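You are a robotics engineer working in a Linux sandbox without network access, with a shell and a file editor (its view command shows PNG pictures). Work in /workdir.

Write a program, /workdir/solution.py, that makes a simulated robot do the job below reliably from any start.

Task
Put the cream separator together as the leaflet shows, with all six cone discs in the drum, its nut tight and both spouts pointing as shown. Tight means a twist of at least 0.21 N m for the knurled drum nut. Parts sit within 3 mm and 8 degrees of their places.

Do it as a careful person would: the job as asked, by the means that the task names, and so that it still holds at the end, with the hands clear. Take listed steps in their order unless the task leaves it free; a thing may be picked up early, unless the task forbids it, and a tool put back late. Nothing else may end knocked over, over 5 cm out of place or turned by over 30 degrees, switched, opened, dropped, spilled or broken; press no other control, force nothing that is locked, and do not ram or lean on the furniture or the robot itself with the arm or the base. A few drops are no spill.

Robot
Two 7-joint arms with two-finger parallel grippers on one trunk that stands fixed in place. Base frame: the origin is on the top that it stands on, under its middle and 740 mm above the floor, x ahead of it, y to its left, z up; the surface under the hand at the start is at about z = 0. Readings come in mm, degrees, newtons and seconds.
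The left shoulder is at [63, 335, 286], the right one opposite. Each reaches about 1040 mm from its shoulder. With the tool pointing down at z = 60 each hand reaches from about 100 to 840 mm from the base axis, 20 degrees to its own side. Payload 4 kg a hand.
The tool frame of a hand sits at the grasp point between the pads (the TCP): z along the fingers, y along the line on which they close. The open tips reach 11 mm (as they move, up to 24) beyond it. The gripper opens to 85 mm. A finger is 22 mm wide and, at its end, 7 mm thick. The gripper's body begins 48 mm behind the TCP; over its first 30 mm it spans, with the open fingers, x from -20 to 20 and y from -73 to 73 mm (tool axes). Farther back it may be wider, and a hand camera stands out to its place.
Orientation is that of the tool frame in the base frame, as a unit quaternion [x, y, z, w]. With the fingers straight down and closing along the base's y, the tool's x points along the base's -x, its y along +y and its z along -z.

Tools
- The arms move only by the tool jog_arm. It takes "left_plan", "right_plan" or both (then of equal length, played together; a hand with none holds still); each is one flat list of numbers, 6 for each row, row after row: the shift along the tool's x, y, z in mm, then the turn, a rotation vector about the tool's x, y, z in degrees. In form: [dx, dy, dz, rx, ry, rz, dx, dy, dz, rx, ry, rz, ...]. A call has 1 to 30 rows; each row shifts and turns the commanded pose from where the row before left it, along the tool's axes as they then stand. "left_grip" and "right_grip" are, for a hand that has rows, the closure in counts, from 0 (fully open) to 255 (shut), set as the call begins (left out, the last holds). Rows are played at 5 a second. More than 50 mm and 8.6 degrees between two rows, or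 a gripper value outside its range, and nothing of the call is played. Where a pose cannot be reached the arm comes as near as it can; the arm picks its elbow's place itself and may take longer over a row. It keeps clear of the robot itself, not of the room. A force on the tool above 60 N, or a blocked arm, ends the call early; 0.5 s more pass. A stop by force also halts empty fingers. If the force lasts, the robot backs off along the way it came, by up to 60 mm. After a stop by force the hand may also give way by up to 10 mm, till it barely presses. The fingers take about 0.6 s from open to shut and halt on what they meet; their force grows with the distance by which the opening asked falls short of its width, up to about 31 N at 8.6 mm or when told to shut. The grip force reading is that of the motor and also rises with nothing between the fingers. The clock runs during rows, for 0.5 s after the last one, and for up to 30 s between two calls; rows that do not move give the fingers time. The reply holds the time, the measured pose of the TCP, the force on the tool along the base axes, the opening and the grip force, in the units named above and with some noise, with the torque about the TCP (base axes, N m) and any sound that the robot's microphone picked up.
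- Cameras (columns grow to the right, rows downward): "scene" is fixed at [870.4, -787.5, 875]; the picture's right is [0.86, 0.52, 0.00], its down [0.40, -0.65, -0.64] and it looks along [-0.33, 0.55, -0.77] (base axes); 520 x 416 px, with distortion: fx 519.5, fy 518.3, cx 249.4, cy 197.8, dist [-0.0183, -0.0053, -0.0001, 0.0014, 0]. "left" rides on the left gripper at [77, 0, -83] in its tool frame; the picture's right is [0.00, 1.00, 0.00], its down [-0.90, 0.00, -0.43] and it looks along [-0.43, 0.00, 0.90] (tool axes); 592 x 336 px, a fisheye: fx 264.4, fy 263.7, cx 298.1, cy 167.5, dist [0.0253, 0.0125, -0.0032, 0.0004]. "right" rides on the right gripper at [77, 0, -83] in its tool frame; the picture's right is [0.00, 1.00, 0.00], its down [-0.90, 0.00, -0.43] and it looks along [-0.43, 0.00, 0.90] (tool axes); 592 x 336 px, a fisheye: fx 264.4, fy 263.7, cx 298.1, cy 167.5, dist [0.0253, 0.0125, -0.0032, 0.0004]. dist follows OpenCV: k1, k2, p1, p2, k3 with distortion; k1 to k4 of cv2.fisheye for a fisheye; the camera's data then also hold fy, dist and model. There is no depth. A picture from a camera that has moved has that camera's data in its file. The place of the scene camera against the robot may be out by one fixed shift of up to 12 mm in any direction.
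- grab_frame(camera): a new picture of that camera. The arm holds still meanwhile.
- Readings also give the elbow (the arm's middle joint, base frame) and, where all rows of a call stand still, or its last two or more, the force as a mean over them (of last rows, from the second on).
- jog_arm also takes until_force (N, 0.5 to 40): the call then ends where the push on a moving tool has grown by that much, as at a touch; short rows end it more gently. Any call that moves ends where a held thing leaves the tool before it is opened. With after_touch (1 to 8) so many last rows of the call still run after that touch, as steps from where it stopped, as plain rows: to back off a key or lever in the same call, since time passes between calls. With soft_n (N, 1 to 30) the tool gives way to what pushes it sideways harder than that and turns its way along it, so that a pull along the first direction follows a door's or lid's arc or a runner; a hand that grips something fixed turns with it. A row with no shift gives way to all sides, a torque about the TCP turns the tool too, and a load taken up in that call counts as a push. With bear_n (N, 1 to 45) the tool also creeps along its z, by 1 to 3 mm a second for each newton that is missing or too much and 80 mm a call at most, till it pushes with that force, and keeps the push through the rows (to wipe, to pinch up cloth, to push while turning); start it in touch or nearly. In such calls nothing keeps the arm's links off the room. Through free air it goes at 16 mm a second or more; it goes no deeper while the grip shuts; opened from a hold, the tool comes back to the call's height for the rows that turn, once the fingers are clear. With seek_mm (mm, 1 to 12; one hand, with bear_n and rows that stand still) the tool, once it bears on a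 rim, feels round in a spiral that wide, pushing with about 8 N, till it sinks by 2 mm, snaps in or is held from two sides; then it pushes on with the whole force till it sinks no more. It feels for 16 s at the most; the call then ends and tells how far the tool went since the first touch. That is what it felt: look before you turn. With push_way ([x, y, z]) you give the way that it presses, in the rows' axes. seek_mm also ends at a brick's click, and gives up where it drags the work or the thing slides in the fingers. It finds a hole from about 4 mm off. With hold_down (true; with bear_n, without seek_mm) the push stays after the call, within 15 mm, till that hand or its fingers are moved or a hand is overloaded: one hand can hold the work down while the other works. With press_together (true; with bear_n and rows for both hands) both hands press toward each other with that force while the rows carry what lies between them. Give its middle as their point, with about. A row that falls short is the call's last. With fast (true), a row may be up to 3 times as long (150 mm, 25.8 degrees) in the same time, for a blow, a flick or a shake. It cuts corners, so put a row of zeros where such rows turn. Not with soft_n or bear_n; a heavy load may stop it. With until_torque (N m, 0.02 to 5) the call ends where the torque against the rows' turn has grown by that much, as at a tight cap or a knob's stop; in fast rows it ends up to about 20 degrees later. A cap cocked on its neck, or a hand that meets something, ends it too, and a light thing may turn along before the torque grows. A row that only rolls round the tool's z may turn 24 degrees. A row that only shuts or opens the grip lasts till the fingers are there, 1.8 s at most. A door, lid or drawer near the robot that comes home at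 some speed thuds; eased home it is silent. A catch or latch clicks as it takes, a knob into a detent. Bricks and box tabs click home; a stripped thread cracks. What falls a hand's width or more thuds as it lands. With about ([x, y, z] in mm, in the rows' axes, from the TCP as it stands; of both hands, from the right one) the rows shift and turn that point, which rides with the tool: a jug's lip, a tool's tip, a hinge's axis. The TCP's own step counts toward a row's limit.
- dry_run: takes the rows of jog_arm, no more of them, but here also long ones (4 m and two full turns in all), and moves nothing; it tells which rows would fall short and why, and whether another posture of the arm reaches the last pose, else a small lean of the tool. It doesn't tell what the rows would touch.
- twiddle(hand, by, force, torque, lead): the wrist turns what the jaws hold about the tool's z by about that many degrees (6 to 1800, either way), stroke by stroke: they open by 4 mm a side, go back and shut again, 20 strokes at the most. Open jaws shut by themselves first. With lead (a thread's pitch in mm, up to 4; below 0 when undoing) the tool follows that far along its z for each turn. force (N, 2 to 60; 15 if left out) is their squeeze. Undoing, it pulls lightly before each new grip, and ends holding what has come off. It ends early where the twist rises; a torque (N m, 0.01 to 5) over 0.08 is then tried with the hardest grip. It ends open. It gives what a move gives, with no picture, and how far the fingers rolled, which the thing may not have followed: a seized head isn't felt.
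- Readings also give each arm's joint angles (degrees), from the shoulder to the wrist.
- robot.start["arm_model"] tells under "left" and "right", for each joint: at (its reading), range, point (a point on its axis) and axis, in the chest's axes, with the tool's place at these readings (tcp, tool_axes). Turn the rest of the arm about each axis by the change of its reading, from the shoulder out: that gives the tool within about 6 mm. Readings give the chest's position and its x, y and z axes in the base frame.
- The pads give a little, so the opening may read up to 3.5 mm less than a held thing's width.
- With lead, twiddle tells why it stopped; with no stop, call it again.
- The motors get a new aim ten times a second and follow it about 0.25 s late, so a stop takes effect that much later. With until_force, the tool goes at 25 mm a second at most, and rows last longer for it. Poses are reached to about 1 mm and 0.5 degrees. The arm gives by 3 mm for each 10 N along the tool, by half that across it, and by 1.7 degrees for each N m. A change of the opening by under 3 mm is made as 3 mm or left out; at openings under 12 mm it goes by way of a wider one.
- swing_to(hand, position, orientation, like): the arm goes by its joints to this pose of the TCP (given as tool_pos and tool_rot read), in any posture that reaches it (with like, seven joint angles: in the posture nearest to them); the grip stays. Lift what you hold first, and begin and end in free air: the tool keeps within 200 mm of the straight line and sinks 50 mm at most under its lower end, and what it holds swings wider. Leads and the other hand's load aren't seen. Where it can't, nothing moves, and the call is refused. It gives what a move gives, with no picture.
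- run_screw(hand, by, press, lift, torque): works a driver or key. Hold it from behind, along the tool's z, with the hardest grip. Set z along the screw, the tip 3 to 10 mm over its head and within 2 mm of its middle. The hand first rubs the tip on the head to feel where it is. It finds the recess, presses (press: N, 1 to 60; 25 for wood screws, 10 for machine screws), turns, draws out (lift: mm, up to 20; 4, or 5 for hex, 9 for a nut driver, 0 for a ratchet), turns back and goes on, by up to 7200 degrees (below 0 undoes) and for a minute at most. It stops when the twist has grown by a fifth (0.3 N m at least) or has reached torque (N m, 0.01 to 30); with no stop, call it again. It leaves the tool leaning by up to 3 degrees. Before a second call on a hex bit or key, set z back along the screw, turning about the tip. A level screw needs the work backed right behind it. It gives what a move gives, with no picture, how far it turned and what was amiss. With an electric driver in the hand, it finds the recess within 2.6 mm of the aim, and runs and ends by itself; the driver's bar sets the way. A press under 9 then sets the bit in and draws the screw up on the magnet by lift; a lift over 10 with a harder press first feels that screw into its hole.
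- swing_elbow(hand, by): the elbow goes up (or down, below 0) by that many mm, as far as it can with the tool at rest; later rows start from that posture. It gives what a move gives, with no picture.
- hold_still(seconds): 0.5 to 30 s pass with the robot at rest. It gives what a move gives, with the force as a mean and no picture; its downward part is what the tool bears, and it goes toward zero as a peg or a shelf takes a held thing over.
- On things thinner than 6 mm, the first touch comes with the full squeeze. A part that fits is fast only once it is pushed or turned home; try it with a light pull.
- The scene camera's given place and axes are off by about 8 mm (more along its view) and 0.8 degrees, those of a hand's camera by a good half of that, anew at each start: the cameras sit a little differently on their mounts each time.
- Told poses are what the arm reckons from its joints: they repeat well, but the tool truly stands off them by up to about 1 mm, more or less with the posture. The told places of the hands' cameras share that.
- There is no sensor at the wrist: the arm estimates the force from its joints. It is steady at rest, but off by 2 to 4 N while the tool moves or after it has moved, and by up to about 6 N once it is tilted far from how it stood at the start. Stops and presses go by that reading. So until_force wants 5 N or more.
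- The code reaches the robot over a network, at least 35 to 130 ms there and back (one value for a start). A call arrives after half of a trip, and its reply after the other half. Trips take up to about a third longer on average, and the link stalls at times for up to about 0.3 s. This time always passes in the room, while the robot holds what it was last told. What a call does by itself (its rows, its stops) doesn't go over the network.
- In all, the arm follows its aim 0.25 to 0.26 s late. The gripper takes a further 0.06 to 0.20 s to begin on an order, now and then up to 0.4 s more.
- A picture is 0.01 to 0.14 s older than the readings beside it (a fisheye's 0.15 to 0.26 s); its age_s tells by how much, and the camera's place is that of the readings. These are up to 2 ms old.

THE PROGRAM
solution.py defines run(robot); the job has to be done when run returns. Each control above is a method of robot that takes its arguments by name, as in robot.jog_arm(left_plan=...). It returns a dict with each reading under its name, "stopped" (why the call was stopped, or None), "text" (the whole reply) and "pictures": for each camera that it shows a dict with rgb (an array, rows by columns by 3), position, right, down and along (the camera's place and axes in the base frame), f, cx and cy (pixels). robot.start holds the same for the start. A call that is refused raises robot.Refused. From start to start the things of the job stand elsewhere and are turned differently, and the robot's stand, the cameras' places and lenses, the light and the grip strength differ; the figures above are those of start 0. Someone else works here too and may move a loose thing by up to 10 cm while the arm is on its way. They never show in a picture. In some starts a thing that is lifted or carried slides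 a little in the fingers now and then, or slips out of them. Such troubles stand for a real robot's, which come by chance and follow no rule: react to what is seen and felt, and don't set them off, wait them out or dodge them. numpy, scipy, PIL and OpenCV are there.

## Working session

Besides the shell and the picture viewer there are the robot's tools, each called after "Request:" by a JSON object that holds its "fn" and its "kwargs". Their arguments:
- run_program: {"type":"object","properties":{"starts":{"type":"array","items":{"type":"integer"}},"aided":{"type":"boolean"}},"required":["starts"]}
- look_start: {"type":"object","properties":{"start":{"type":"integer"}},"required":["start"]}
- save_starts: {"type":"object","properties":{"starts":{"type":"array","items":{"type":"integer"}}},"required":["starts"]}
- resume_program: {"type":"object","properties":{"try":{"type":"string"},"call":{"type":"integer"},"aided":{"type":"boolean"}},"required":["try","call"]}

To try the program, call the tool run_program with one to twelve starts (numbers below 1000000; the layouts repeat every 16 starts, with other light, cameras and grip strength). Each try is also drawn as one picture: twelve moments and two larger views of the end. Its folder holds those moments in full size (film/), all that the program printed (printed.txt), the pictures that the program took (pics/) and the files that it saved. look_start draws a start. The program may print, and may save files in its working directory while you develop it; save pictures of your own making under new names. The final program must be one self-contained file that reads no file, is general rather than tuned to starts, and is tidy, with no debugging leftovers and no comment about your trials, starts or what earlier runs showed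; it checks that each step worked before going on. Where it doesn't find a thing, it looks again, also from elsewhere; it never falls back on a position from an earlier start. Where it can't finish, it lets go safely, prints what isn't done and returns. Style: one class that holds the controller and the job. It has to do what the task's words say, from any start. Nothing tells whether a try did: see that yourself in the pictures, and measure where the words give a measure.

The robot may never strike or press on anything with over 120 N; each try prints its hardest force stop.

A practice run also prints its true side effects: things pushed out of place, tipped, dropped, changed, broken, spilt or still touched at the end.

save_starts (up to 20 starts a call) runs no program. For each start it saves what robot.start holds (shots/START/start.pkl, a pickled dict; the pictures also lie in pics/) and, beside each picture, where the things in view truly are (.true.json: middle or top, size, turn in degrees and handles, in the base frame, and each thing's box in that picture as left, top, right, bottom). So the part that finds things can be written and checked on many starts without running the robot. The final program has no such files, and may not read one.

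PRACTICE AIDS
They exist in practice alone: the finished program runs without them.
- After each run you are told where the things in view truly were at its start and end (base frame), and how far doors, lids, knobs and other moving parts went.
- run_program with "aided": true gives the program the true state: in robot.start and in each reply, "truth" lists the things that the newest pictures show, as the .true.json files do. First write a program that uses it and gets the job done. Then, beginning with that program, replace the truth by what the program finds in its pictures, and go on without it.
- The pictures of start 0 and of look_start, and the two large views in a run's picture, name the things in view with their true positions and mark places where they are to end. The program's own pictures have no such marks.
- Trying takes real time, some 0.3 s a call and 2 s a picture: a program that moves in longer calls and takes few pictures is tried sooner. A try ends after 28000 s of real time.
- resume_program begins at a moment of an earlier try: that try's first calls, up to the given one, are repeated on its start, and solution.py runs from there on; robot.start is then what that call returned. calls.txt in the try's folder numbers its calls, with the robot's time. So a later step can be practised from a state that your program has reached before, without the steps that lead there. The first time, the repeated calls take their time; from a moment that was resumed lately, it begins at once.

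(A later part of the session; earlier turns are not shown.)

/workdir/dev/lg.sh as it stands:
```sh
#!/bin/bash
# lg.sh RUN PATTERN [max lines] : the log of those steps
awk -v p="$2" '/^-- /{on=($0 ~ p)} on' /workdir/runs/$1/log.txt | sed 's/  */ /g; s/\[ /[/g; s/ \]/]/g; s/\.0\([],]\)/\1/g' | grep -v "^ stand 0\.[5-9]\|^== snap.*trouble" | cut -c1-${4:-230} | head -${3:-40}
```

Request:
{"fn": "run_program", "kwargs": {"starts": [84,85,86,87,88,89,90,91,92,93,94,95], "aided": true}}

```text
start 84: the program ran to its end; ended at 919 s after 371 calls; force stops 0; side effects: none; picture: runs/043_start84/film.png
truly, at the start (base frame, mm): separator stand middle [520.0, -75.0, 62.0], turned 90.0 degrees; crank middle [423.0, 149.0, 21.0], turned 88.0 degrees; drum bottom middle [471.0, -413.0, 52.0], turned 47.0 degrees; sealing ring middle [515.0, -321.0, 24.0], turned 90.0 degrees; cone disc middle [676.0, -406.0, 29.0], turned 90.0 degrees; cone disc middle [675.0, -321.0, 29.0], turned 90.0 degrees; cone disc middle [675.0, -236.0, 29.0], turned 90.0 degrees; cone disc middle [596.0, -406.0, 29.0], turned 90.0 degrees; cone disc middle [595.0, -321.0, 29.0], turned 90.0 degrees; cone disc middle [595.0, -236.0, 29.0], turned 90.0 degrees; drum hood middle [673.0, -75.0, 25.0], turned 31.0 degrees; skim milk spout middle [632.0, 171.0, 44.0], turned 38.0 degrees; cream spout middle [527.0, 180.0, 31.0], turned 138.0 degrees; float chamber middle [653.0, 369.0, 31.0], turned -144.0 degrees; float middle [410.0, -288.0, 24.0], turned 84.0 degrees; milk tank middle [446.0, 314.0, 53.0], turned 88.0 degrees
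truly, at the end (base frame, mm): separator stand middle [520.0, -75.0, 62.0], turned 90.0 degrees; crank middle [520.0, -2.0, 47.0], turned 90.0 degrees; drum bottom middle [520.0, -86.0, 154.0], turned 80.0 degrees; sealing ring middle [519.0, -86.0, 130.0], turned 94.0 degrees; cone disc middle [676.0, -405.0, 29.0], turned 90.0 degrees; cone disc middle [675.0, -321.0, 29.0], turned 90.0 degrees; cone disc middle [675.0, -236.0, 29.0], turned 90.0 degrees; cone disc middle [520.0, -86.0, 149.0], turned 143.0 degrees; cone disc middle [520.0, -86.0, 145.0], turned -127.0 degrees; cone disc middle [520.0, -87.0, 140.0], turned 100.0 degrees; drum hood middle [520.0, -86.0, 156.0], turned 19.0 degrees; skim milk spout middle [632.0, 171.0, 44.0], turned 38.0 degrees; cream spout middle [527.0, 180.0, 31.0], turned 138.0 degrees; float chamber middle [653.0, 369.0, 31.0], turned -144.0 degrees; float middle [410.0, -288.0, 24.0], turned 84.0 degrees; milk tank middle [446.0, 314.0, 53.0], turned 88.0 degrees
8 fitted; finished ; t 919.2 ['part was dropped on purpose.', 'part was dropped on purpose.', 'part was dropped on purpose.', 'part was dropped on purpose.', 'cone disc needs another grip.', 'cone disc needs another grip.', 'right arm was stopped on its way.', 'part was dropped on purpose.', 'part was dropped on purpose.', 'part was dropped on purpose.']

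start 85: the program ran to its end; ended at 953 s after 346 calls; force stops 0; side effects: none; picture: runs/043_start85/film.png
truly, at the start (base frame, mm): separator stand middle [509.0, -79.0, 62.0], turned 93.0 degrees; crank middle [431.0, 138.0, 21.0], turned 92.0 degrees; drum bottom middle [401.0, -429.0, 52.0], turned 8.0 degrees; sealing ring middle [505.0, -320.0, 24.0], turned 90.0 degrees; cone disc middle [665.0, -405.0, 29.0], turned 90.0 degrees; cone disc middle [665.0, -320.0, 29.0], turned 90.0 degrees; cone disc middle [665.0, -235.0, 29.0], turned 90.0 degrees; cone disc middle [585.0, -405.0, 29.0], turned 90.0 degrees; cone disc middle [585.0, -320.0, 29.0], turned 90.0 degrees; cone disc middle [585.0, -235.0, 29.0], turned 90.0 degrees; drum hood middle [691.0, -108.0, 25.0], turned 127.0 degrees; skim milk spout middle [638.0, 174.0, 44.0], turned 42.0 degrees; cream spout middle [533.0, 175.0, 31.0], turned 142.0 degrees; float chamber middle [632.0, 433.0, 26.0], turned 9.0 degrees; float middle [498.0, -436.0, 24.0], turned 54.0 degrees; milk tank middle [491.0, 398.0, 51.0], turned 5.0 degrees
truly, at the end (base frame, mm): separator stand middle [509.0, -79.0, 62.0], turned 93.0 degrees; crank middle [431.0, 138.0, 21.0], turned 92.0 degrees; drum bottom middle [401.0, -429.0, 52.0], turned 9.0 degrees; sealing ring middle [505.0, -320.0, 24.0], turned 90.0 degrees; cone disc middle [665.0, -405.0, 29.0], turned 90.0 degrees; cone disc middle [665.0, -320.0, 29.0], turned 90.0 degrees; cone disc middle [665.0, -235.0, 29.0], turned 90.0 degrees; cone disc middle [585.0, -405.0, 29.0], turned 90.0 degrees; cone disc middle [585.0, -320.0, 29.0], turned 90.0 degrees; cone disc middle [585.0, -235.0, 29.0], turned 90.0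 degrees; drum hood middle [691.0, -108.0, 25.0], turned 127.0 degrees; skim milk spout middle [531.0, -102.0, 134.0], turned 94.0 degrees; cream spout middle [529.0, -75.0, 183.0], turned 95.0 degrees; float chamber middle [510.0, -91.0, 219.0], turned -40.0 degrees; milk tank middle [509.0, -91.0, 277.0], turned -122.0 degrees; tap rod middle [509.0, -91.0, 293.0], turned -12.0 degrees
6 fitted; finished ; t 952.9 ['part was dropped on purpose.', 'part was dropped on purpose.', 'cream spout needs another grip.', 'part was dropped on purpose.', 'part was dropped on purpose.', 'part was dropped on purpose.', 'part was dropped on purpose.']

start 86: the program ran to its end; ended at 861 s after 257 calls; force stops 0; side effects: cs skim on the floor; picture: runs/043_start86/film.png
truly, at the start (base frame, mm): separator stand middle [523.0, -171.0, 62.0], turned 81.0 degrees; crank middle [425.0, 33.0, 21.0], turned 93.0 degrees; drum bottom middle [485.0, -522.0, 52.0], turned -19.0 degrees; sealing ring middle [508.0, -421.0, 24.0], turned 91.0 degrees; cone disc middle [670.0, -502.0, 29.0], turned 91.0 degrees; cone disc middle [668.0, -417.0, 29.0], turned 91.0 degrees; cone disc middle [666.0, -332.0, 29.0], turned 91.0 degrees; cone disc middle [590.0, -504.0, 29.0], turned 91.0 degrees; cone disc middle [588.0, -419.0, 29.0], turned 91.0 degrees; cone disc middle [586.0, -334.0, 29.0], turned 91.0 degrees; drum hood middle [562.0, -637.0, 25.0], turned 35.0 degrees; skim milk spout middle [632.0, 70.0, 44.0], turned 43.0 degrees; cream spout middle [527.0, 72.0, 31.0], turned 143.0 degrees; float chamber middle [647.0, 316.0, 27.0], turned 11.0 degrees; float middle [388.0, -141.0, 14.0], turned 142.0 degrees; milk tank middle [395.0, 271.0,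 53.0], turned -56.0 degrees
truly, at the end (base frame, mm): separator stand middle [523.0, -171.0, 62.0], turned 81.0 degrees; crank middle [425.0, 33.0, 21.0], turned 93.0 degrees; drum bottom middle [485.0, -522.0, 52.0], turned -19.0 degrees; sealing ring middle [508.0, -421.0, 24.0], turned 91.0 degrees; cone disc middle [670.0, -502.0, 29.0], turned 91.0 degrees; cone disc middle [668.0, -417.0, 29.0], turned 91.0 degrees; cone disc middle [666.0, -332.0, 29.0], turned 91.0 degrees; cone disc middle [590.0, -504.0, 29.0], turned 91.0 degrees; cone disc middle [588.0, -419.0, 29.0], turned 91.0 degrees; cone disc middle [586.0, -334.0, 29.0], turned 91.0 degrees; drum hood middle [562.0, -637.0, 25.0], turned 35.0 degrees; skim milk spout middle [652.0, 381.0, -706.0], turned -42.0 degrees; cream spout middle [527.0, 72.0, 31.0], turned 143.0 degrees; float chamber middle [647.0, 316.0, 27.0], turned 11.0 degrees; float middle [388.0, -141.0, 14.0], turned 142.0 degrees; milk tank middle [395.0, 271.0, 53.0], turned -56.0 degrees
0 fitted; finished ; t 861.0 ['part was dropped on purpose.', 'skim milk spout needs another grip.', 'skim milk spout needs another grip.', 'skim milk spout needs another grip.', 'skim milk spout needs another grip.', 'skim milk spout needs another grip.', 'skim milk spout is nowhere to be seen.']

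start 87: the program ran to its end; ended at 1360 s after 482 calls; force stops 0; side effects: none; picture: runs/043_start87/film.png
truly, at the start (base frame, mm): separator stand middle [520.0, -76.0, 62.0], turned 104.0 degrees; crank middle [442.0, 171.0, 21.0], turned 88.0 degrees; drum bottom middle [569.0, -479.0, 42.0], turned 50.0 degrees; sealing ring middle [507.0, -311.0, 24.0], turned 87.0 degrees; cone disc middle [662.0, -406.0, 29.0], turned 87.0 degrees; cone disc middle [667.0, -321.0, 29.0], turned 87.0 degrees; cone disc middle [672.0, -236.0, 29.0], turned 87.0 degrees; cone disc middle [582.0, -401.0, 29.0], turned 87.0 degrees; cone disc middle [587.0, -316.0, 29.0], turned 87.0 degrees; cone disc middle [592.0, -231.0, 29.0], turned 87.0 degrees; drum hood middle [356.0, 37.0, 25.0], turned 137.0 degrees; skim milk spout middle [652.0, 190.0, 44.0], turned 38.0 degrees; cream spout middle [547.0, 201.0, 31.0], turned 138.0 degrees; float chamber middle [654.0, 438.0, 27.0], turned 12.0 degrees; float middle [397.0, -291.0, 24.0], turned -55.0 degrees; milk tank middle [478.0, 401.0, 53.0], turned 86.0 degrees
truly, at the end (base frame, mm): separator stand middle [519.0, -76.0, 62.0], turned 105.0 degrees; crank middle [500.0, -4.0, 47.0], turned 105.0 degrees; drum bottom middle [522.0, -87.0, 154.0], turned 105.0 degrees; sealing ring middle [522.0, -87.0, 130.0], turned 102.0 degrees; cone disc middle [662.0, -406.0, 29.0], turned 87.0 degrees; cone disc middle [667.0, -321.0, 29.0], turned 87.0 degrees; cone disc middle [672.0, -236.0, 29.0], turned 87.0 degrees; cone disc middle [582.0, -401.0, 29.0], turned 87.0 degrees; cone disc middle [53.0, -159.0, 8.0], turned -88.0 degrees; cone disc middle [521.0, -88.0, 140.0], turned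 76.0 degrees; drum hood middle [356.0, 37.0, 25.0], turned 137.0 degrees; skim milk spout middle [652.0, 190.0, 44.0], turned 38.0 degrees; cream spout middle [547.0, 201.0, 31.0], turned 138.0 degrees; float chamber middle [654.0, 438.0, 27.0], turned 12.0 degrees; float middle [397.0, -291.0, 24.0], turned -55.0 degrees; milk tank middle [478.0, 401.0, 53.0], turned 86.0 degrees
4 fitted; finished ; t 1359.9 ['part was dropped on purpose.', 'part was dropped on purpose.', 'part was dropped on purpose.', 'part was dropped on purpose.', 'part was dropped on purpose.', 'fingers did not close on the cone disc.', 'fingers did not close on the cone disc.', 'fingers did not close on the cone disc.', 'and can take the cone disc as it lies.', 'fingers did not close on the cone disc.', 'fingers did not close on the cone disc.', 'and can take the cone disc as it lies.', 'fingers did not close on the cone disc.', 'fingers did not close on the cone disc.', 'and can take the cone disc as it lies.', 'fingers did not close on the cone disc.', 'fingers did not close on the cone disc.', 'and can take the cone disc as it lies.', ' step failed too often.']

start 88: the program ran to its end; ended at 1263 s after 509 calls; force stops 0; side effects: cs hood on the floor; picture: runs/043_start88/film.png
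truly, at the start (base frame, mm): separator stand middle [537.0, -175.0, 62.0], turned 83.0 degrees; crank middle [435.0, 71.0, 21.0], turned 86.0 degrees; drum bottom middle [422.0, -587.0, 42.0], turned 158.0 degrees; sealing ring middle [508.0, -410.0, 24.0], turned 88.0 degrees; cone disc middle [666.0, -499.0, 29.0], turned 88.0 degrees; cone disc middle [668.0, -414.0, 29.0], turned 88.0 degrees; cone disc middle [670.0, -329.0, 29.0], turned 88.0 degrees; cone disc middle [586.0, -497.0, 29.0], turned 88.0 degrees; cone disc middle [588.0, -412.0, 29.0], turned 88.0 degrees; cone disc middle [591.0, -327.0, 29.0], turned 88.0 degrees; drum hood middle [679.0, -78.0, 25.0], turned 128.0 degrees; skim milk spout middle [645.0, 82.0, 44.0], turned 36.0 degrees; cream spout middle [541.0, 96.0, 31.0], turned 136.0 degrees; float chamber middle [713.0, 323.0, 26.0], turned -91.0 degrees; float middle [505.0, -600.0, 14.0], turned -81.0 degrees; milk tank middle [503.0, 311.0, 53.0], turned -126.0 degrees
truly, at the end (base frame, mm): 
6 fitted; finished ; t 1263.2 ['part was dropped on purpose.', 'and can take the crank as it lies.', 'part was dropped on purpose.', 'part was dropped on purpose.', 'part was dropped on purpose.', 'cone disc was not quite in its place.', 'cone disc was not quite in its place.', 'cone disc was not quite in its place.', 'cone disc was not quite in its place.', 'part was dropped on purpose.', 'cone disc needs another grip.', 'cone disc needs another grip.', 'part was dropped on purpose.', 'part was dropped on purpose.', 'drum hood is nowhere to be seen.']

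start 89: the program ran to its end; ended at 1424 s after 520 calls; force stops 0; side effects: none; picture: runs/043_start89/film.png
truly, at the start (base frame, mm): separator stand middle [517.0, -174.0, 62.0], turned 95.0 degrees; crank middle [461.0, 61.0, 21.0], turned 89.0 degrees; drum bottom middle [497.0, -504.0, 52.0], turned 86.0 degrees; sealing ring middle [503.0, -420.0, 24.0], turned 86.0 degrees; cone disc middle [657.0, -516.0, 29.0], turned 86.0 degrees; cone disc middle [663.0, -431.0, 29.0], turned 86.0 degrees; cone disc middle [668.0, -346.0, 29.0], turned 86.0 degrees; cone disc middle [577.0, -510.0, 29.0], turned 86.0 degrees; cone disc middle [583.0, -425.0, 29.0], turned 86.0 degrees; cone disc middle [589.0, -340.0, 29.0], turned 86.0 degrees; drum hood middle [509.0, -335.0, 35.0], turned 86.0 degrees; skim milk spout middle [670.0, 87.0, 44.0], turned 39.0 degrees; cream spout middle [566.0, 94.0, 31.0], turned 139.0 degrees; float chamber middle [707.0, 335.0, 27.0], turned 86.0 degrees; float middle [417.0, -527.0, 24.0], turned -154.0 degrees; milk tank middle [560.0, 333.0, 49.0], turned 172.0 degrees
truly, at the end (base frame, mm): separator stand middle [517.0, -174.0, 62.0], turned 95.0 degrees; crank middle [461.0, 61.0, 21.0], turned 89.0 degrees; drum bottom middle [497.0, -504.0, 52.0], turned 86.0 degrees; sealing ring middle [503.0, -420.0, 24.0], turned 86.0 degrees; cone disc middle [657.0, -516.0, 29.0], turned 86.0 degrees; cone disc middle [662.0, -431.0, 29.0], turned 86.0 degrees; cone disc middle [668.0, -346.0, 29.0], turned 86.0 degrees; cone disc middle [577.0, -510.0, 29.0], turned 86.0 degrees; cone disc middle [583.0, -425.0, 29.0], turned 86.0 degrees; cone disc middle [589.0, -340.0, 29.0], turned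 86.0 degrees; drum hood middle [509.0, -335.0, 35.0], turned 86.0 degrees; skim milk spout middle [539.0, -198.0, 134.0], turned 96.0 degrees; cream spout middle [536.0, -172.0, 183.0], turned 95.0 degrees; float chamber middle [517.0, -186.0, 219.0], turned 74.0 degrees; milk tank middle [516.0, -186.0, 277.0], turned -179.0 degrees; tap rod middle [515.0, -186.0, 293.0], turned 122.0 degrees
6 fitted; finished ; t 1423.7 ['part was dropped on purpose.', 'fingers did not close on the skim milk spout.', 'skim milk spout needs another grip.', 'skim milk spout needs another grip.', 'part was dropped on purpose.', 'cream spout needs another grip.', 'cream spout needs another grip.', 'cream spout needs another grip.', 'cream spout needs another grip.', 'cream spout needs another grip.', 'cream spout does not show between the fingers.', 'cream spout needs another grip.', 'part was dropped on purpose.', 'fingers met something over the float chamber.', 'part was dropped on purpose.', 'part was dropped on purpose.', 'part was dropped on purpose.']

start 90: the program ran to its end; ended at 931 s after 343 calls; force stops 0; side effects: none; picture: runs/043_start90/film.png
truly, at the start (base frame, mm): separator stand middle [520.0, -75.0, 62.0], turned 90.0 degrees; crank middle [429.0, 167.0, 21.0], turned 84.0 degrees; drum bottom middle [512.0, -469.0, 42.0], turned 102.0 degrees; sealing ring middle [502.0, -313.0, 24.0], turned 89.0 degrees; cone disc middle [661.0, -400.0, 29.0], turned 89.0 degrees; cone disc middle [662.0, -315.0, 29.0], turned 89.0 degrees; cone disc middle [664.0, -230.0, 29.0], turned 89.0 degrees; cone disc middle [581.0, -399.0, 29.0], turned 89.0 degrees; cone disc middle [582.0, -314.0, 29.0], turned 89.0 degrees; cone disc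 middle [584.0, -229.0, 29.0], turned 89.0 degrees; drum hood middle [676.0, -90.0, 25.0], turned 121.0 degrees; skim milk spout middle [640.0, 173.0, 44.0], turned 34.0 degrees; cream spout middle [536.0, 190.0, 31.0], turned 134.0 degrees; float chamber middle [621.0, 381.0, 31.0], turned 175.0 degrees; float middle [597.0, -486.0, 14.0], turned 27.0 degrees; milk tank middle [468.0, 393.0, 53.0], turned -117.0 degrees
truly, at the end (base frame, mm): separator stand middle [520.0, -75.0, 62.0], turned 90.0 degrees; crank middle [429.0, 167.0, 21.0], turned 84.0 degrees; drum bottom middle [512.0, -469.0, 42.0], turned 102.0 degrees; sealing ring middle [502.0, -313.0, 24.0], turned 89.0 degrees; cone disc middle [661.0, -400.0, 29.0], turned 89.0 degrees; cone disc middle [662.0, -315.0, 29.0], turned 89.0 degrees; cone disc middle [664.0, -230.0, 29.0], turned 89.0 degrees; cone disc middle [581.0, -399.0, 29.0], turned 89.0 degrees; cone disc middle [582.0, -314.0, 29.0], turned 89.0 degrees; cone disc middle [584.0, -229.0, 29.0], turned 89.0 degrees; drum hood middle [676.0, -90.0, 25.0], turned 121.0 degrees; skim milk spout middle [540.0, -100.0, 134.0], turned 90.0 degrees; cream spout middle [539.0, -73.0, 183.0], turned 89.0 degrees; float chamber middle [520.0, -86.0, 219.0], turned -30.0 degrees; milk tank middle [520.0, -86.0, 277.0], turned 167.0 degrees; tap rod middle [480.0, -177.0, 13.0], turned -67.0 degrees
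5 fitted; finished ; t 931.1 ['part was dropped on purpose.', 'part was dropped on purpose.', 'part was dropped on purpose.', 'float chamber does not show between the finger', 'float chamber needs another grip.', 'float chamber needs another grip.', 'part was dropped on purpose.', 'part was dropped on purpose.', 'part was dropped on purpose.', 'tap is nowhere to be seen.']

start 91: the program ran to its end; ended at 725 s after 275 calls; force stops 0; side effects: none; picture: runs/043_start91/film.png
truly, at the start (base frame, mm): separator stand middle [520.0, -75.0, 62.0], turned 90.0 degrees; crank middle [453.0, 138.0, 21.0], turned 93.0 degrees; drum bottom middle [545.0, -500.0, 42.0], turned 56.0 degrees; sealing ring middle [505.0, -320.0, 24.0], turned 90.0 degrees; cone disc middle [665.0, -405.0, 29.0], turned 90.0 degrees; cone disc middle [665.0, -320.0, 29.0], turned 90.0 degrees; cone disc middle [665.0, -235.0, 29.0], turned 90.0 degrees; cone disc middle [585.0, -405.0, 29.0], turned 90.0 degrees; cone disc middle [585.0, -320.0, 29.0], turned 90.0 degrees; cone disc middle [585.0, -235.0, 29.0], turned 90.0 degrees; drum hood middle [505.0, -235.0, 35.0], turned 90.0 degrees; skim milk spout middle [696.0, -83.0, 34.0], turned -133.0 degrees; cream spout middle [556.0, 177.0, 31.0], turned 143.0 degrees; float chamber middle [712.0, 273.0, 31.0], turned -62.0 degrees; float middle [429.0, -481.0, 14.0], turned 57.0 degrees; milk tank middle [509.0, 418.0, 48.0], turned 122.0 degrees
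truly, at the end (base frame, mm): separator stand middle [520.0, -75.0, 62.0], turned 90.0 degrees; crank middle [521.0, -2.0, 47.0], turned 90.0 degrees; drum bottom middle [520.0, -86.0, 154.0], turned 81.0 degrees; sealing ring middle [508.0, -288.0, 38.0], turned 86.0 degrees; cone disc middle [665.0, -405.0, 29.0], turned 90.0 degrees; cone disc middle [665.0, -320.0, 29.0], turned 90.0 degrees; cone disc middle [665.0, -235.0, 29.0], turned 90.0 degrees; cone disc middle [585.0, -405.0, 29.0], turned 90.0 degrees; cone disc middle [585.0, -320.0, 29.0], turned 90.0 degrees; cone disc middle [585.0, -235.0, 29.0], turned 90.0 degrees; drum hood middle [502.0, -238.0, 35.0], turned 91.0 degrees; skim milk spout middle [696.0, -83.0, 34.0], turned -133.0 degrees; cream spout middle [556.0, 177.0, 31.0], turned 143.0 degrees; float chamber middle [712.0, 273.0, 31.0], turned -62.0 degrees; float middle [429.0, -481.0, 14.0], turned 57.0 degrees; milk tank middle [509.0, 418.0, 48.0], turned 122.0 degrees
2 fitted; finished ; t 725.0 ['part was dropped on purpose.', 'right arm was stopped on its way.', 'right arm was stopped on its way.', 'right arm was stopped on its way.', 'right arm was stopped on its way.', 'right arm was stopped on its way.', 'right arm was stopped on its way.', 'drum bottom needs another grip.', 'part was dropped on purpose.', 'sealing ring does not show between the fingers', 'sealing ring does not show between the fingers', 'sealing ring does not show between the fingers', 'sealing ring does not show between the fingers', 'sealing ring does not show between the fingers', 'sealing ring does not show between the fingers', 'sealing ring does not show between the fingers', 'sealing ring does not show between the fingers', 'sealing ring does not show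 between the fingers', 'sealing ring does not show between the fingers', 'sealing ring does not show between the fingers', 'sealing ring does not show between the fingers', 'sealing ring does not show between the fingers', 'sealing ring does not show between the fingers', 'sealing ring does not show between the fingers', 'sealing ring does not show between the fingers', 'sealing ring does not show between the fingers', 'sealing ring does not show between the fingers', 'sealing ring does not show between the fingers', ' step failed too often.']

start 92: the program ran to its end; ended at 663 s after 188 calls; force stops 0; side effects: cs cream on the floor; picture: runs/043_start92/film.png
truly, at the start (base frame, mm): separator stand middle [529.0, 26.0, 62.0], turned 86.0 degrees; crank middle [430.0, 251.0, 21.0], turned 90.0 degrees; drum bottom middle [574.0, -398.0, 42.0], turned -52.0 degrees; sealing ring middle [505.0, -220.0, 24.0], turned 90.0 degrees; cone disc middle [665.0, -305.0, 29.0], turned 90.0 degrees; cone disc middle [665.0, -220.0, 29.0], turned 90.0 degrees; cone disc middle [665.0, -135.0, 29.0], turned 90.0 degrees; cone disc middle [585.0, -305.0, 29.0], turned 90.0 degrees; cone disc middle [585.0, -220.0, 29.0], turned 90.0 degrees; cone disc middle [585.0, -135.0, 29.0], turned 90.0 degrees; drum hood middle [364.0, 94.0, 25.0], turned 24.0 degrees; skim milk spout middle [639.0, 279.0, 44.0], turned 40.0 degrees; cream spout middle [534.0, 285.0, 31.0], turned 140.0 degrees; float chamber middle [680.0, 491.0, 28.0], turned -143.0 degrees; float middle [455.0, -382.0, 14.0], turned 14.0 degrees; milk tank middle [477.0, 480.0, 53.0], turned 8.0 degrees
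truly, at the end (base frame, mm): separator stand middle [529.0, 26.0, 62.0], turned 86.0 degrees; crank middle [430.0, 251.0, 21.0], turned 90.0 degrees; drum bottom middle [574.0, -398.0, 42.0], turned -52.0 degrees; sealing ring middle [505.0, -220.0, 24.0], turned 90.0 degrees; cone disc middle [665.0, -305.0, 29.0], turned 90.0 degrees; cone disc middle [665.0, -220.0, 29.0], turned 90.0 degrees; cone disc middle [665.0, -135.0, 29.0], turned 90.0 degrees; cone disc middle [585.0, -305.0, 29.0], turned 90.0 degrees; cone disc middle [585.0, -220.0, 29.0], turned 90.0 degrees; cone disc middle [585.0, -135.0, 29.0], turned 90.0 degrees; drum hood middle [364.0, 94.0, 25.0], turned 24.0 degrees; skim milk spout middle [546.0, 0.0, 134.0], turned 87.0 degrees; float chamber middle [680.0, 491.0, 28.0], turned -143.0 degrees; float middle [455.0, -382.0, 14.0], turned 14.0 degrees; milk tank middle [477.0, 480.0, 53.0], turned 8.0 degrees; tap rod middle [425.0, -135.0, 57.0], turned 90.0 degrees
1 fitted; finished ; t 662.6 ['part was dropped on purpose.', 'part was dropped on purpose.', 'cream spout needs another grip.', 'cream spout is nowhere to be seen.']

start 93: the program ran to its end; ended at 1417 s after 480 calls; force stops 0; side effects: none; picture: runs/043_start93/film.png
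truly, at the start (base frame, mm): separator stand middle [520.0, -175.0, 62.0], turned 90.0 degrees; crank middle [434.0, 34.0, 21.0], turned 92.0 degrees; drum bottom middle [513.0, -603.0, 42.0], turned -6.0 degrees; sealing ring middle [503.0, -447.0, 24.0], turned 96.0 degrees; cone disc middle [671.0, -515.0, 29.0], turned 96.0 degrees; cone disc middle [663.0, -430.0, 29.0], turned 96.0 degrees; cone disc middle [654.0, -345.0, 29.0], turned 96.0 degrees; cone disc middle [592.0, -523.0, 29.0], turned 96.0 degrees; cone disc middle [583.0, -438.0, 29.0], turned 96.0 degrees; cone disc middle [574.0, -354.0, 29.0], turned 96.0 degrees; drum hood middle [686.0, -139.0, 25.0], turned -30.0 degrees; skim milk spout middle [642.0, 68.0, 44.0], turned 42.0 degrees; cream spout middle [537.0, 71.0, 31.0], turned 142.0 degrees; float chamber middle [682.0, 230.0, 31.0], turned 77.0 degrees; float middle [649.0, -255.0, 14.0], turned -116.0 degrees; milk tank middle [383.0, 281.0, 49.0], turned -129.0 degrees
truly, at the end (base frame, mm): separator stand middle [520.0, -175.0, 62.0], turned 90.0 degrees; crank middle [434.0, 34.0, 21.0], turned 92.0 degrees; drum bottom middle [513.0, -603.0, 42.0], turned -6.0 degrees; sealing ring middle [503.0, -447.0, 24.0], turned 96.0 degrees; cone disc middle [671.0, -515.0, 29.0], turned 96.0 degrees; cone disc middle [663.0, -430.0, 29.0], turned 96.0 degrees; cone disc middle [654.0, -345.0, 29.0], turned 96.0 degrees; cone disc middle [592.0, -523.0, 29.0], turned 96.0 degrees; cone disc middle [583.0, -438.0, 29.0], turned 96.0 degrees; cone disc middle [574.0, -354.0, 29.0], turned 96.0 degrees; drum hood middle [686.0, -139.0, 25.0], turned -30.0 degrees; skim milk spout middle [539.0, -200.0, 134.0], turned 90.0 degrees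; cream spout middle [520.0, 385.0, 21.0], turned 72.0 degrees; float chamber middle [682.0, 230.0, 31.0], turned 77.0 degrees; float middle [649.0, -255.0, 14.0], turned -116.0 degrees; milk tank middle [383.0, 281.0, 49.0], turned -129.0 degrees
1 fitted; finished ; t 1416.8 ['skim milk spout needs another grip.', 'part was dropped on purpose.', 'skim milk spout needs another grip.', 'part was dropped on purpose.', 'cream spout needs another grip.', 'cream spout needs another grip.', 'cream spout needs another grip.', 'cream spout needs another grip.', 'cream spout needs another grip.', 'cream spout needs another grip.', 'cream spout needs another grip.', 'cream spout needs another grip.', 'cream spout needs another grip.', 'cream spout needs another grip.', 'cream spout needs another grip.', 'cream spout needs another grip.', 'cream spout needs another grip.', ' step failed too often.']

start 94: the program ran to its end; ended at 1612 s after 569 calls; force stops 0; side effects: none; picture: runs/043_start94/film.png
truly, at the start (base frame, mm): separator stand middle [518.0, -127.0, 62.0], turned 96.0 degrees; crank middle [435.0, 108.0, 21.0], turned 83.0 degrees; drum bottom middle [626.0, -534.0, 42.0], turned -5.0 degrees; sealing ring middle [502.0, -350.0, 24.0], turned 89.0 degrees; cone disc middle [661.0, -436.0, 29.0], turned 89.0 degrees; cone disc middle [662.0, -351.0, 29.0], turned 89.0 degrees; cone disc middle [663.0, -266.0, 29.0], turned 89.0 degrees; cone disc middle [581.0, -436.0, 29.0], turned 89.0 degrees; cone disc middle [582.0, -351.0, 29.0], turned 89.0 degrees; cone disc middle [583.0, -266.0, 29.0], turned 89.0 degrees; drum hood middle [655.0, -55.0, 25.0], turned 144.0 degrees; skim milk spout middle [646.0, 112.0, 44.0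], turned 33.0 degrees; cream spout middle [543.0, 130.0, 31.0], turned 133.0 degrees; float chamber middle [627.0, 319.0, 31.0], turned -99.0 degrees; float middle [437.0, -549.0, 14.0], turned -179.0 degrees; milk tank middle [446.0, 362.0, 51.0], turned -58.0 degrees
truly, at the end (base frame, mm): separator stand middle [518.0, -127.0, 62.0], turned 96.0 degrees; crank middle [435.0, 108.0, 21.0], turned 83.0 degrees; drum bottom middle [626.0, -534.0, 42.0], turned -5.0 degrees; sealing ring middle [502.0, -350.0, 24.0], turned 89.0 degrees; cone disc middle [661.0, -436.0, 29.0], turned 89.0 degrees; cone disc middle [662.0, -351.0, 29.0], turned 89.0 degrees; cone disc middle [663.0, -266.0, 29.0], turned 89.0 degrees; cone disc middle [581.0, -436.0, 29.0], turned 89.0 degrees; cone disc middle [582.0, -351.0, 29.0], turned 89.0 degrees; cone disc middle [583.0, -266.0, 29.0], turned 89.0 degrees; drum hood middle [661.0, -61.0, 25.0], turned 146.0 degrees; skim milk spout middle [540.0, -148.0, 134.0], turned 96.0 degrees; cream spout middle [537.0, -121.0, 183.0], turned 96.0 degrees; float chamber middle [520.0, -136.0, 219.0], turned 26.0 degrees; milk tank middle [519.0, -136.0, 277.0], turned -52.0 degrees; tap rod middle [475.0, -216.0, 19.0], turned 103.0 degrees
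5 fitted; finished ; t 1612.0 ['part was dropped on purpose.', 'skim milk spout needs another grip.', 'skim milk spout needs another grip.', 'skim milk spout needs another grip.', 'part was dropped on purpose.', 'part was dropped on purpose.', 'and can take the float chamber as it lies.', 'left arm was stopped on its way.', 'float chamber needs another grip.', 'float chamber needs another grip.', 'part was dropped on purpose.', 'part was dropped on purpose.', 'part was dropped on purpose.', 'and can take the tap as it lies.', 'tap is nowhere to be seen.']

start 95: the program ran to its end; ended at 738 s after 213 calls; force stops 0; side effects: cs skim on the floor; picture: runs/043_start95/film.png
truly, at the start (base frame, mm): separator stand middle [530.0, -76.0, 62.0], turned 91.0 degrees; crank middle [441.0, 132.0, 21.0], turned 91.0 degrees; drum bottom middle [681.0, -448.0, 42.0], turned -178.0 degrees; sealing ring middle [509.0, -300.0, 24.0], turned 93.0 degrees; cone disc middle [673.0, -377.0, 29.0], turned 93.0 degrees; cone disc middle [669.0, -292.0, 29.0], turned 93.0 degrees; cone disc middle [665.0, -207.0, 29.0], turned 93.0 degrees; cone disc middle [593.0, -381.0, 29.0], turned 93.0 degrees; cone disc middle [589.0, -296.0, 29.0], turned 93.0 degrees; cone disc middle [585.0, -211.0, 29.0], turned 93.0 degrees; drum hood middle [505.0, -215.0, 35.0], turned 93.0 degrees; skim milk spout middle [650.0, 165.0, 44.0], turned 41.0 degrees; cream spout middle [545.0, 169.0, 31.0], turned 141.0 degrees; float chamber middle [650.0, 352.0, 31.0], turned 23.0 degrees; float middle [357.0, 18.0, 14.0], turned -101.0 degrees; milk tank middle [487.0, 412.0, 48.0], turned -103.0 degrees
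truly, at the end (base frame, mm): separator stand middle [530.0, -76.0, 62.0], turned 91.0 degrees; crank middle [442.0, 132.0, 21.0], turned 91.0 degrees; drum bottom middle [681.0, -448.0, 42.0], turned -178.0 degrees; sealing ring middle [509.0, -300.0, 24.0], turned 93.0 degrees; cone disc middle [673.0, -377.0, 29.0], turned 93.0 degrees; cone disc middle [669.0, -292.0, 29.0], turned 93.0 degrees; cone disc middle [665.0, -207.0, 29.0], turned 93.0 degrees; cone disc middle [593.0, -381.0, 29.0], turned 93.0 degrees; cone disc middle [589.0, -296.0, 29.0], turned 93.0 degrees; cone disc middle [585.0, -211.0, 29.0], turned 93.0 degrees; drum hood middle [505.0, -215.0, 35.0], turned 93.0 degrees; skim milk spout middle [1441.0, -604.0, -706.0], turned 105.0 degrees; cream spout middle [545.0, 169.0, 31.0], turned 141.0 degrees; float chamber middle [650.0, 352.0, 31.0], turned 23.0 degrees; float middle [357.0, 18.0, 14.0], turned -101.0 degrees; milk tank middle [487.0, 412.0, 48.0], turned -103.0 degrees
0 fitted; finished ; t 737.6 ['part was dropped on purpose.', 'skim milk spout needs another grip.', 'skim milk spout needs another grip.', 'skim milk spout needs another grip.', 'skim milk spout is nowhere to be seen.']
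```

```bash
cd /workdir/dev; cat > lh.sh <<'E'
#!/bin/bash
# lh.sh RUN PATTERN [first] [count] : the rescue story of those steps
./lg.sh $1 "$2" 1000 400 | grep -v "unfold\|^ fit\|^ push\|^ moved\|^ \[\]\|anyhow\|^--\|^ picked\|^ trouble\|SET DOWN\|HUNT\|^ shut\|^ stand\|^Trying again: the part was\|another grip" | sed "s/p0[0-9]*_[lr]_[a-z_]*//; s/merit //; s/ wide [0-9]*//; s/\.[0-9]\b//g; s/ yaw / y/g; s/\[\.\]//" | tail -n +${3:-1} | head -${4:-30} | cut -c1-170
E
chmod +x lh.sh; echo 93; ./lh.sh 043_start93 cream 1 26; echo 86;  ./lh.sh 043_start86 skim 1 40
```

```text
93
 plan right 53 grip 8/29 lean 0 [556 14 63] z[0. -0.] y33
 ![119] heard: thud
 DROP carry cream spout [523. -115. 189.]
 ['T[411, 152, 40] y17 t170 z[8, 72]']
 found [405 132 51.] z[-0. -0.] y56 tilt 180 ['T[417, 154, 31] y6 t180 z[10, 52]']
 plan left -160 grip 5/3 lean 120 [363 121 65] z[3 49] y-94
 held 0.50 d [0 -0 -1] [0 1 0.] open 3  ['T[417, 151, 64] y4 t180 z[42, 85]'] [406 132 83]
 place [350. -100. 89] z[-0 -57.] y-10 tilt 84 tool [307 -84 101] z[-0 -32] y-90
 ['T[341, -194, 21] y-17 t180 z[0, 42]']
 found [323. -208 41] z[-0 -0.] y32 tilt 180 ['T[341, -194, 21] y-17 t180 z[0, 42]']
 plan right -162 grip 5/3 lean 120 [358 -181 55] z[15. -47] y108
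 held 0.67 d [0 0 -0] [0 -1 0] open 3  ['T[342, -193, 53] y-18 t180 z[32, 74]'] [322 -207 73]
 place [300. -50. 43] z[-54 15] y72 tilt 84 tool [326 -14 55] z[-33 9] y163
 ![171] stopped in row 6 (right hand): touch
 ['T[287, 16, 37] y85 t90 z[-37, 111]']
 found [305 -7 42] z[-57 4] y85 tilt 90 ['T[287, 16, 37] y85 t90 z[-37, 111]']
 plan right -153 grip 5/3 lean 120 [323 33 52] z[-28 -2] y171
 held 0.64 d [0 -0 -1] [1 0 -0] open 3  ['T[287, 15, 70] y86 t90 z[-3, 142]'] [306 -7 76]
 place [300. -25. 43] z[-56 6] y85 tilt 84 tool [320 14 54] z[-33 4] y172
 ![198] stopped in row 6 (right hand): touch
 ['T[279, 3, 37] y83 t90 z[-37, 111]']
 found [296 -22 42] z[-56 6] y83 tilt 90 ['T[279, 3, 37] y83 t90 z[-37, 111]']
 plan right -156 grip 5/3 lean 120 [315 18 52] z[-29. -2] y170
 held 0.62 d [0 -0 -2] [1 0 0] open 3  ['T[279, 2, 71] y84 t90 z[-2, 143]'] [296 -22 77]
 place [300. -25. 43] z[-56 6] y85 tilt 84 tool [320. 14 54] z[-33 4] y172
 ![224] stopped in row 6 (right hand): touch
86
 plan right 42 grip 79/62 lean 0 [628 92 85] z[-0. -0.] y17
 DROP carry skim milk spout [549. -113. 168.]
 ['T[667, -46, 40] y-115 t171 z[-6, 87]']
 found [643 -55 73] z[-0 9] y14 tilt 171 ['T[666, -46, 40] y-115 t171 z[-6, 87]']
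 plan right -162 grip 5/3 lean 130 [601 -60 86] z[10 -36.] y102
 held 0.66 d [-0 0 0] [0 0 0] open 4  ['T[666, -46, 72] y-116 t170 z[26, 119]'] [644 -56 104]
 place [675. -125. 43] z[56 9] y-80 tilt 84 tool [653 -86. 51] z[40 7] y10
 ['T[706, -147, 33] y100 t90 z[-49, 116]']
 found [668 -132 43] z[56 9] y-80 tilt 90 ['T[706, -147, 33] y100 t90 z[-49, 116]']
 plan right -162 grip 5/3 lean 130 [648 -92 45.] z[37 -0] y16
 held 0.67 d [-1 0 -0] [-0 0 1] open 4  ['T[704, -149, 63] y98 t90 z[-18, 145]'] [667 -133 74]
 place [650. -125. 54] z[57. -0] y-87 tilt 84 tool [636. -83 62] z[41 0] y1
 ['T[688, -142, 34] y89 t90 z[-49, 116]']
 found [654 -121 44] z[57 -0] y-90 tilt 91 ['T[688, -142, 34] y89 t90 z[-49, 116]']
 plan left -161 grip 5/3 lean 130 [641 -80 57] z[36 4] y-5
 held 0.67 d [-1. 0 1] [0 0 0] open 2  ['T[689, -142, 63] y90 t90 z[-19, 145]'] [655 -121 73]
 place [675. -125. 43] z[56 -6] y-94 tilt 84 tool [664. -81 52] z[40 -4] y-6
 ![124] stopped in row 6 (left hand): touch
 ['T[711, -153, 34] y87 t90 z[-49, 116]']
 found [678 -130 44] z[57 -3.] y-93 tilt 90 ['T[711, -153, 34] y87 t90 z[-49, 116]']
 plan left -154 grip 5/3 lean 120 [661 -172 54] z[28 3] y-6
 held 0.68 d [1 0 -0] [1 -0 0] open 2  ['T[711, -152, 65] y87 t90 z[-17, 147]'] [678 -130 76.]
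 place [300. -100. 43] z[-56 6] y85 tilt 84 tool [321 -60 56] z[-33 3] y173
 ![154] stopped in row 6 (left hand): touch
 ['T[268, -72, 34] y-98 t90 z[-49, 116]']
 found [298 -98 43] z[-56 8] y81 tilt 90 ['T[268, -72, 34] y-98 t90 z[-49, 116]']
 plan right -153 grip 5/3 lean 120 [318 -57 54.] z[-29 -0] y168
 held 0.71 d [0 -0 -0] [0 0 0] open 2  ['T[267, -72, 66] y-99 t90 z[-16, 148]'] [297 -97 76]
 place [675. -175. 43] z[47 32] y-54 tilt 84 tool [685 -218 56] z[27 19.] y34
 ![181] stopped in row 6 (right hand): touch
 ![183] heard: thud
 ['T[659, 373, -706] y-44 t90 z[-788, -623]']
Giving up: the skim milk spout is nowhere to be seen.
Not fitted: skim milk spout, cream spout, float chamber, float, milk tank, tap.
```

```bash
cd /workdir/dev; echo 92; ./lh.sh 043_start92 cream 1 26; echo 95;  ./lh.sh 043_start95 skim 1 40; echo 88;  ./lh.sh 043_start88 hood 1 40; echo 89; ./lh.sh 043_start89 "skim|cream" 1 70
```

```text
92
 plan left 53 grip 8/29 lean 0 [522 223 63] z[-0. -0.] y-12
 DROP carry cream spout [528. 15. 209.]
 found [405 -20. 41] z[-0 -0] y177 tilt 180 []
 plan left -165 grip 5/3 lean 130 [363 -15 55] z[13 41] y-107
 held 0.60 d [-1. -0 0] [-0 -0 -0] open 2  ['T[383, -21, 54] y130 t180 z[33, 75]'] [407. -18 74]
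 place [475. -475. 43] z[33 -46] y-146 tilt 84 tool [432 -487. 51.] z[24 -34.] y-54
 ![108] stopped in row 6 (left hand): touch
 ![110] heard: thud
 ['T[301, -737, -706] y-26 t90 z[-789, -624]']
Giving up: the cream spout is nowhere to be seen.
Not fitted: cream spout, float chamber, float, milk tank, tap.
95
 plan left 52 grip 79/62 lean 0 [646. 188 85] z[0. -0.] y-13
 DROP carry skim milk spout [545. -53. 189.]
 ['T[713, 12, 35] y168 t177 z[-3, 73]']
 found [704 31 70.] z[-0 3.] y-62 tilt 177 ['T[713, 12, 35] y168 t177 z[-3, 73]']
 plan left -166 grip 5/3 lean 130 [663 43 82] z[-2 -41] y88
 held 0.62 d [0 0 0] [-0 0 0] open 3  ['T[713, 12, 66] y168 t177 z[28, 104]'] [704 30. 100]
 place [675. -75. 87] z[56 9] y-69 tilt 84 tool [654 -35 96] z[40 7] y10
 ['T[697, -72, 34] y104 t90 z[-49, 116]']
 found [659 -60 44.] z[55 13] y-76 tilt 90 ['T[697, -72, 34] y104 t90 z[-49, 116]']
 plan left -162 grip 5/3 lean 120 [656 -105 54.] z[26 12] y10
 held 0.71 d [0 0 -0.] [0 0 0] open 2  ['T[697, -72, 66] y104 t90 z[-17, 148]'] [660 -59 75]
 place [675. -50. 43] z[47 31] y-54 tilt 84 tool [684 -93 55] z[27 18] y33
 ![100] stopped in row 6 (left hand): touch
 ['T[719, -52, 32] y123 t90 z[-49, 114]']
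 found [679 -54 43] z[47 32.] y-56 tilt 90 ['T[719, -52, 32] y123 t90 z[-49, 114]']
 plan right -150 grip 5/3 lean 120 [692 -98. 51] z[19 22] y28
 held 0.70 d [0 0 0.] [0 -0. -0.] open 2  ['T[720, -52, 65] y124 t90 z[-16, 146]'] [680 -53 76]
 place [700. -75. 43] z[33 46] y-34 tilt 84 tool [724. -112 55] z[19 27] y53
 ![127] stopped in row 6 (right hand): touch
 ![130] heard: thud, thud
 ['T[1474, -577, -690] y128 t36 z[-765, -616]']
Giving up: the skim milk spout is nowhere to be seen.
Not fitted: skim milk spout, cream spout, float chamber, float, milk tank, tap.
88
 plan right 51 grip 58/10 lean 0 [677 -77 29] z[0. 0.] y30
 ![409] heard: thud, thud, thud, thud
 DROP carry drum hood [583. -151. 217.]
Giving up: the drum hood is nowhere to be seen.
Not fitted: drum hood, drum nut.
89
 plan left -56 grip 8/54 lean 0 [679 147 88] z[0. -0.] y-15
 plan right 51 grip 79/62 lean 0 [350. -150. 75] z[0. 0.] y90
 place [350. -150. 0.] z[0. 0.] y180 tilt 0 tool [388 -159 78] z[0. 0] y-105
 DROP carry skim milk spout [544. 9. 73.]
 ['T[553, -62, 34] y1 t90 z[-49, 116]']
 found [574 -92 45] z[-2 57] y-173 tilt 94 ['T[553, -62, 34] y1 t90 z[-49, 116]']
 plan left -103 grip 8/61 lean 50 [610 -9 48] z[-0 -40] y-85
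Trying again: the fingers did not close on the skim milk spout.
 ['T[548, -60, 34] y-1 t90 z[-49, 116]']
 found [569 -26 42] z[-0 -57] y179 tilt 90 ['T[548, -60, 34] y-1 t90 z[-49, 116]']
 plan right -154 grip 5/3 lean 120 [526 -12 52] z[5 -28] y-94
 held 0.73 d [1 -0 -2] [1 0 0] open 2  ['T[549, -59, 67] y-1 t90 z[-15, 148]'] [570 -26 76]
 place [325. -150. 43] z[-22 52] y24 tilt 84 tool [369 -147 54] z[-13. 30] y113
 ![88] stopped in row 6 (right hand): touch
 ['T[335, -110, 34] y-157 t90 z[-49, 116]']
 found [328 -148 42] z[-22 52] y23 tilt 90 ['T[335, -110, 34] y-157 t90 z[-49, 116]']
 plan right -88 grip 8/61 lean 40 [333. -63 56] z[22 -38] y102
 plan right -88 grip 8/61 lean 30 [337. -68 56] z[21 -44] y96
 held 0.40 d [-11 0 1] [1 -5 -2] open 11  ['T[338, -112, 68] y-153 t92 z[-14, 149]'] [330 -158. 82]
 plan right 53 grip 79/62 lean 0 [350. -150. 75] z[0. -0.] y40
 place [350. -150. 0.] z[0. 0.] y40 tilt 0 tool [390 -155 82] z[-3 33] y95
 ![117] stopped in row 6 (right hand): touch
 ['T[371, -133, 34] y166 t0 z[0, 68]']
 found [352 -148 0] z[0 0] y35 tilt 0 ['T[371, -133, 34] y166 t0 z[0, 68]']
 plan right 52 grip 79/62 lean 0 [353 -148 75] z[-0 -0] y35
 held 0.67 d [-0 0 -0.] [0. -0 -0] open 78  ['T[538, -196, 244] y96 t0 z[209, 278]'] [517 -184 210.]
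 check 0.78 [-0 0 0] z[0 0] y-0 misfit 0  ['T[538, -196, 134] y96 t0 z[100, 168]']
== snap 148 t=454 cpu=185 skim milk spout
 plan right 53 grip 8/29 lean 0 [534 97 63] z[0. -0.] y45
 held 0.55 d [-0 0 -0] [-0 -0 0] open 8  ['T[537, -170, 231] y96 t0 z[209, 252]'] [519. -186 210]
 DROP lower cream spout [518. -185. 191.]
 ['T[704, -77, 21] y-175 t180 z[0, 42]']
 found [715 -57 41] z[-0 -0] y-125 tilt 180 ['T[704, -77, 21] y-175 t180 z[0, 42]']
 plan right -170 grip 5/3 lean 130 [678. -77 56] z[27 -34.] y129
 held 0.66 d [-0 -0 0] [-0 -0 0] open 2  ['T[703, -78, 54] y-175 t180 z[32, 75]'] [714 -57 74]
 place [675. -175. 43] z[46 -32] y53 tilt 84 tool [687. -132 50.] z[34 -23] y-34
 ![192] stopped in row 6 (right hand): touch
 ['T[710, -170, 34] y54 t90 z[-49, 116]']
 found [680 -175 43] z[46 -33] y54 tilt 90 ['T[710, -170, 34] y54 t90 z[-49, 116]']
 plan right -162 grip 5/3 lean 130 [693 -133 47] z[27 -25] y-30
 held 0.62 d [0 -0 -0] [-0 0 0.] open 2  ['T[709, -170, 65] y54 t90 z[-17, 148]'] [680 -175 75]
 place [675. -175. 43] z[46 -32] y53 tilt 84 tool [686 -132 50] z[34 -23] y-34
 ![217] stopped in row 6 (right hand): touch
 ['T[707, -167, 34] y54 t90 z[-49, 116]']
 found [677 -172 43] z[46 -33] y54 tilt 90 ['T[707, -167, 34] y54 t90 z[-49, 116]']
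 plan right -165 grip 5/3 lean 130 [690 -129 47] z[27. -25] y-30
 held 0.60 d [-0 0 0] [0. 0 0] open 3  ['T[706, -168, 65] y53 t90 z[-17, 148]'] [677 -173 76.]
 place [675. -175. 43] z[46 -33] y52 tilt 84 tool [687 -132 50] z[33 -23] y-35
 ![243] stopped in row 6 (right hand): touch
 ['T[707, -171, 34] y52 t90 z[-49, 116]']
 found [677 -174 43] z[44 -35] y51 tilt 90 ['T[707, -171, 34] y52 t90 z[-49, 116]']
 plan right -168 grip 5/3 lean 130 [692 -132 47] z[25 -26] y-33
 held 0.63 d [0 -0 0] [-0. 0 -0] open 3  ['T[706, -170, 65] y51 t90 z[-18, 147]'] [677 -174 74]
 place [675. -175. 43] z[46 -32] y53 tilt 84 tool [687 -132 51] z[33 -22] y-34
 ![270] stopped in row 6 (right hand): touch
 ['T[709, -167, 34] y55 t90 z[-49, 116]']
 found [679 -173. 44.] z[47 -32] y55 tilt 90 ['T[709, -167, 34] y55 t90 z[-49, 116]']
 plan left -168 grip 5/3 lean 130 [690 -132 58] z[33 -15] y-42
 held 0.67 d [-1 0 -0] [-0 1 1] open 4  ['T[707, -167, 65] y52 t90 z[-18, 148]'] [678. -171 75]
 place [350. -75. 54] z[8 -56] y5 tilt 84 tool [388 -54 62] z[7 -39] y-78
 ![298] stopped in row 6 (left hand): touch
 ['T[373, -95, 34] y3 t90 z[-49, 116]']
 found [350 -74 42] z[3 -57] y3 tilt 90 ['T[373, -95, 34] y3 t90 z[-49, 116]']
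 plan right -95 grip 8/35 lean 30 [391 -124 54.] z[1 49] y-71
 plan right -96 grip 8/35 lean 50 [317 -131 58] z[-8 36] y-88
 plan right -98 grip 8/35 lean 40 [393 -124 44] z[-6 43] y85
Trying again: the cream spout does not show between the fingers.
 ['T[369, -102, 68] y16 t101 z[-18, 155]']
 plan right 50 grip 8/29 lean 0 [391 -64 53] z[0. 0.] y155
 place [375. -100. 0.] z[0. 0.] y-160 tilt 0 tool [346 -127 53] z[-21 29] y-55
```

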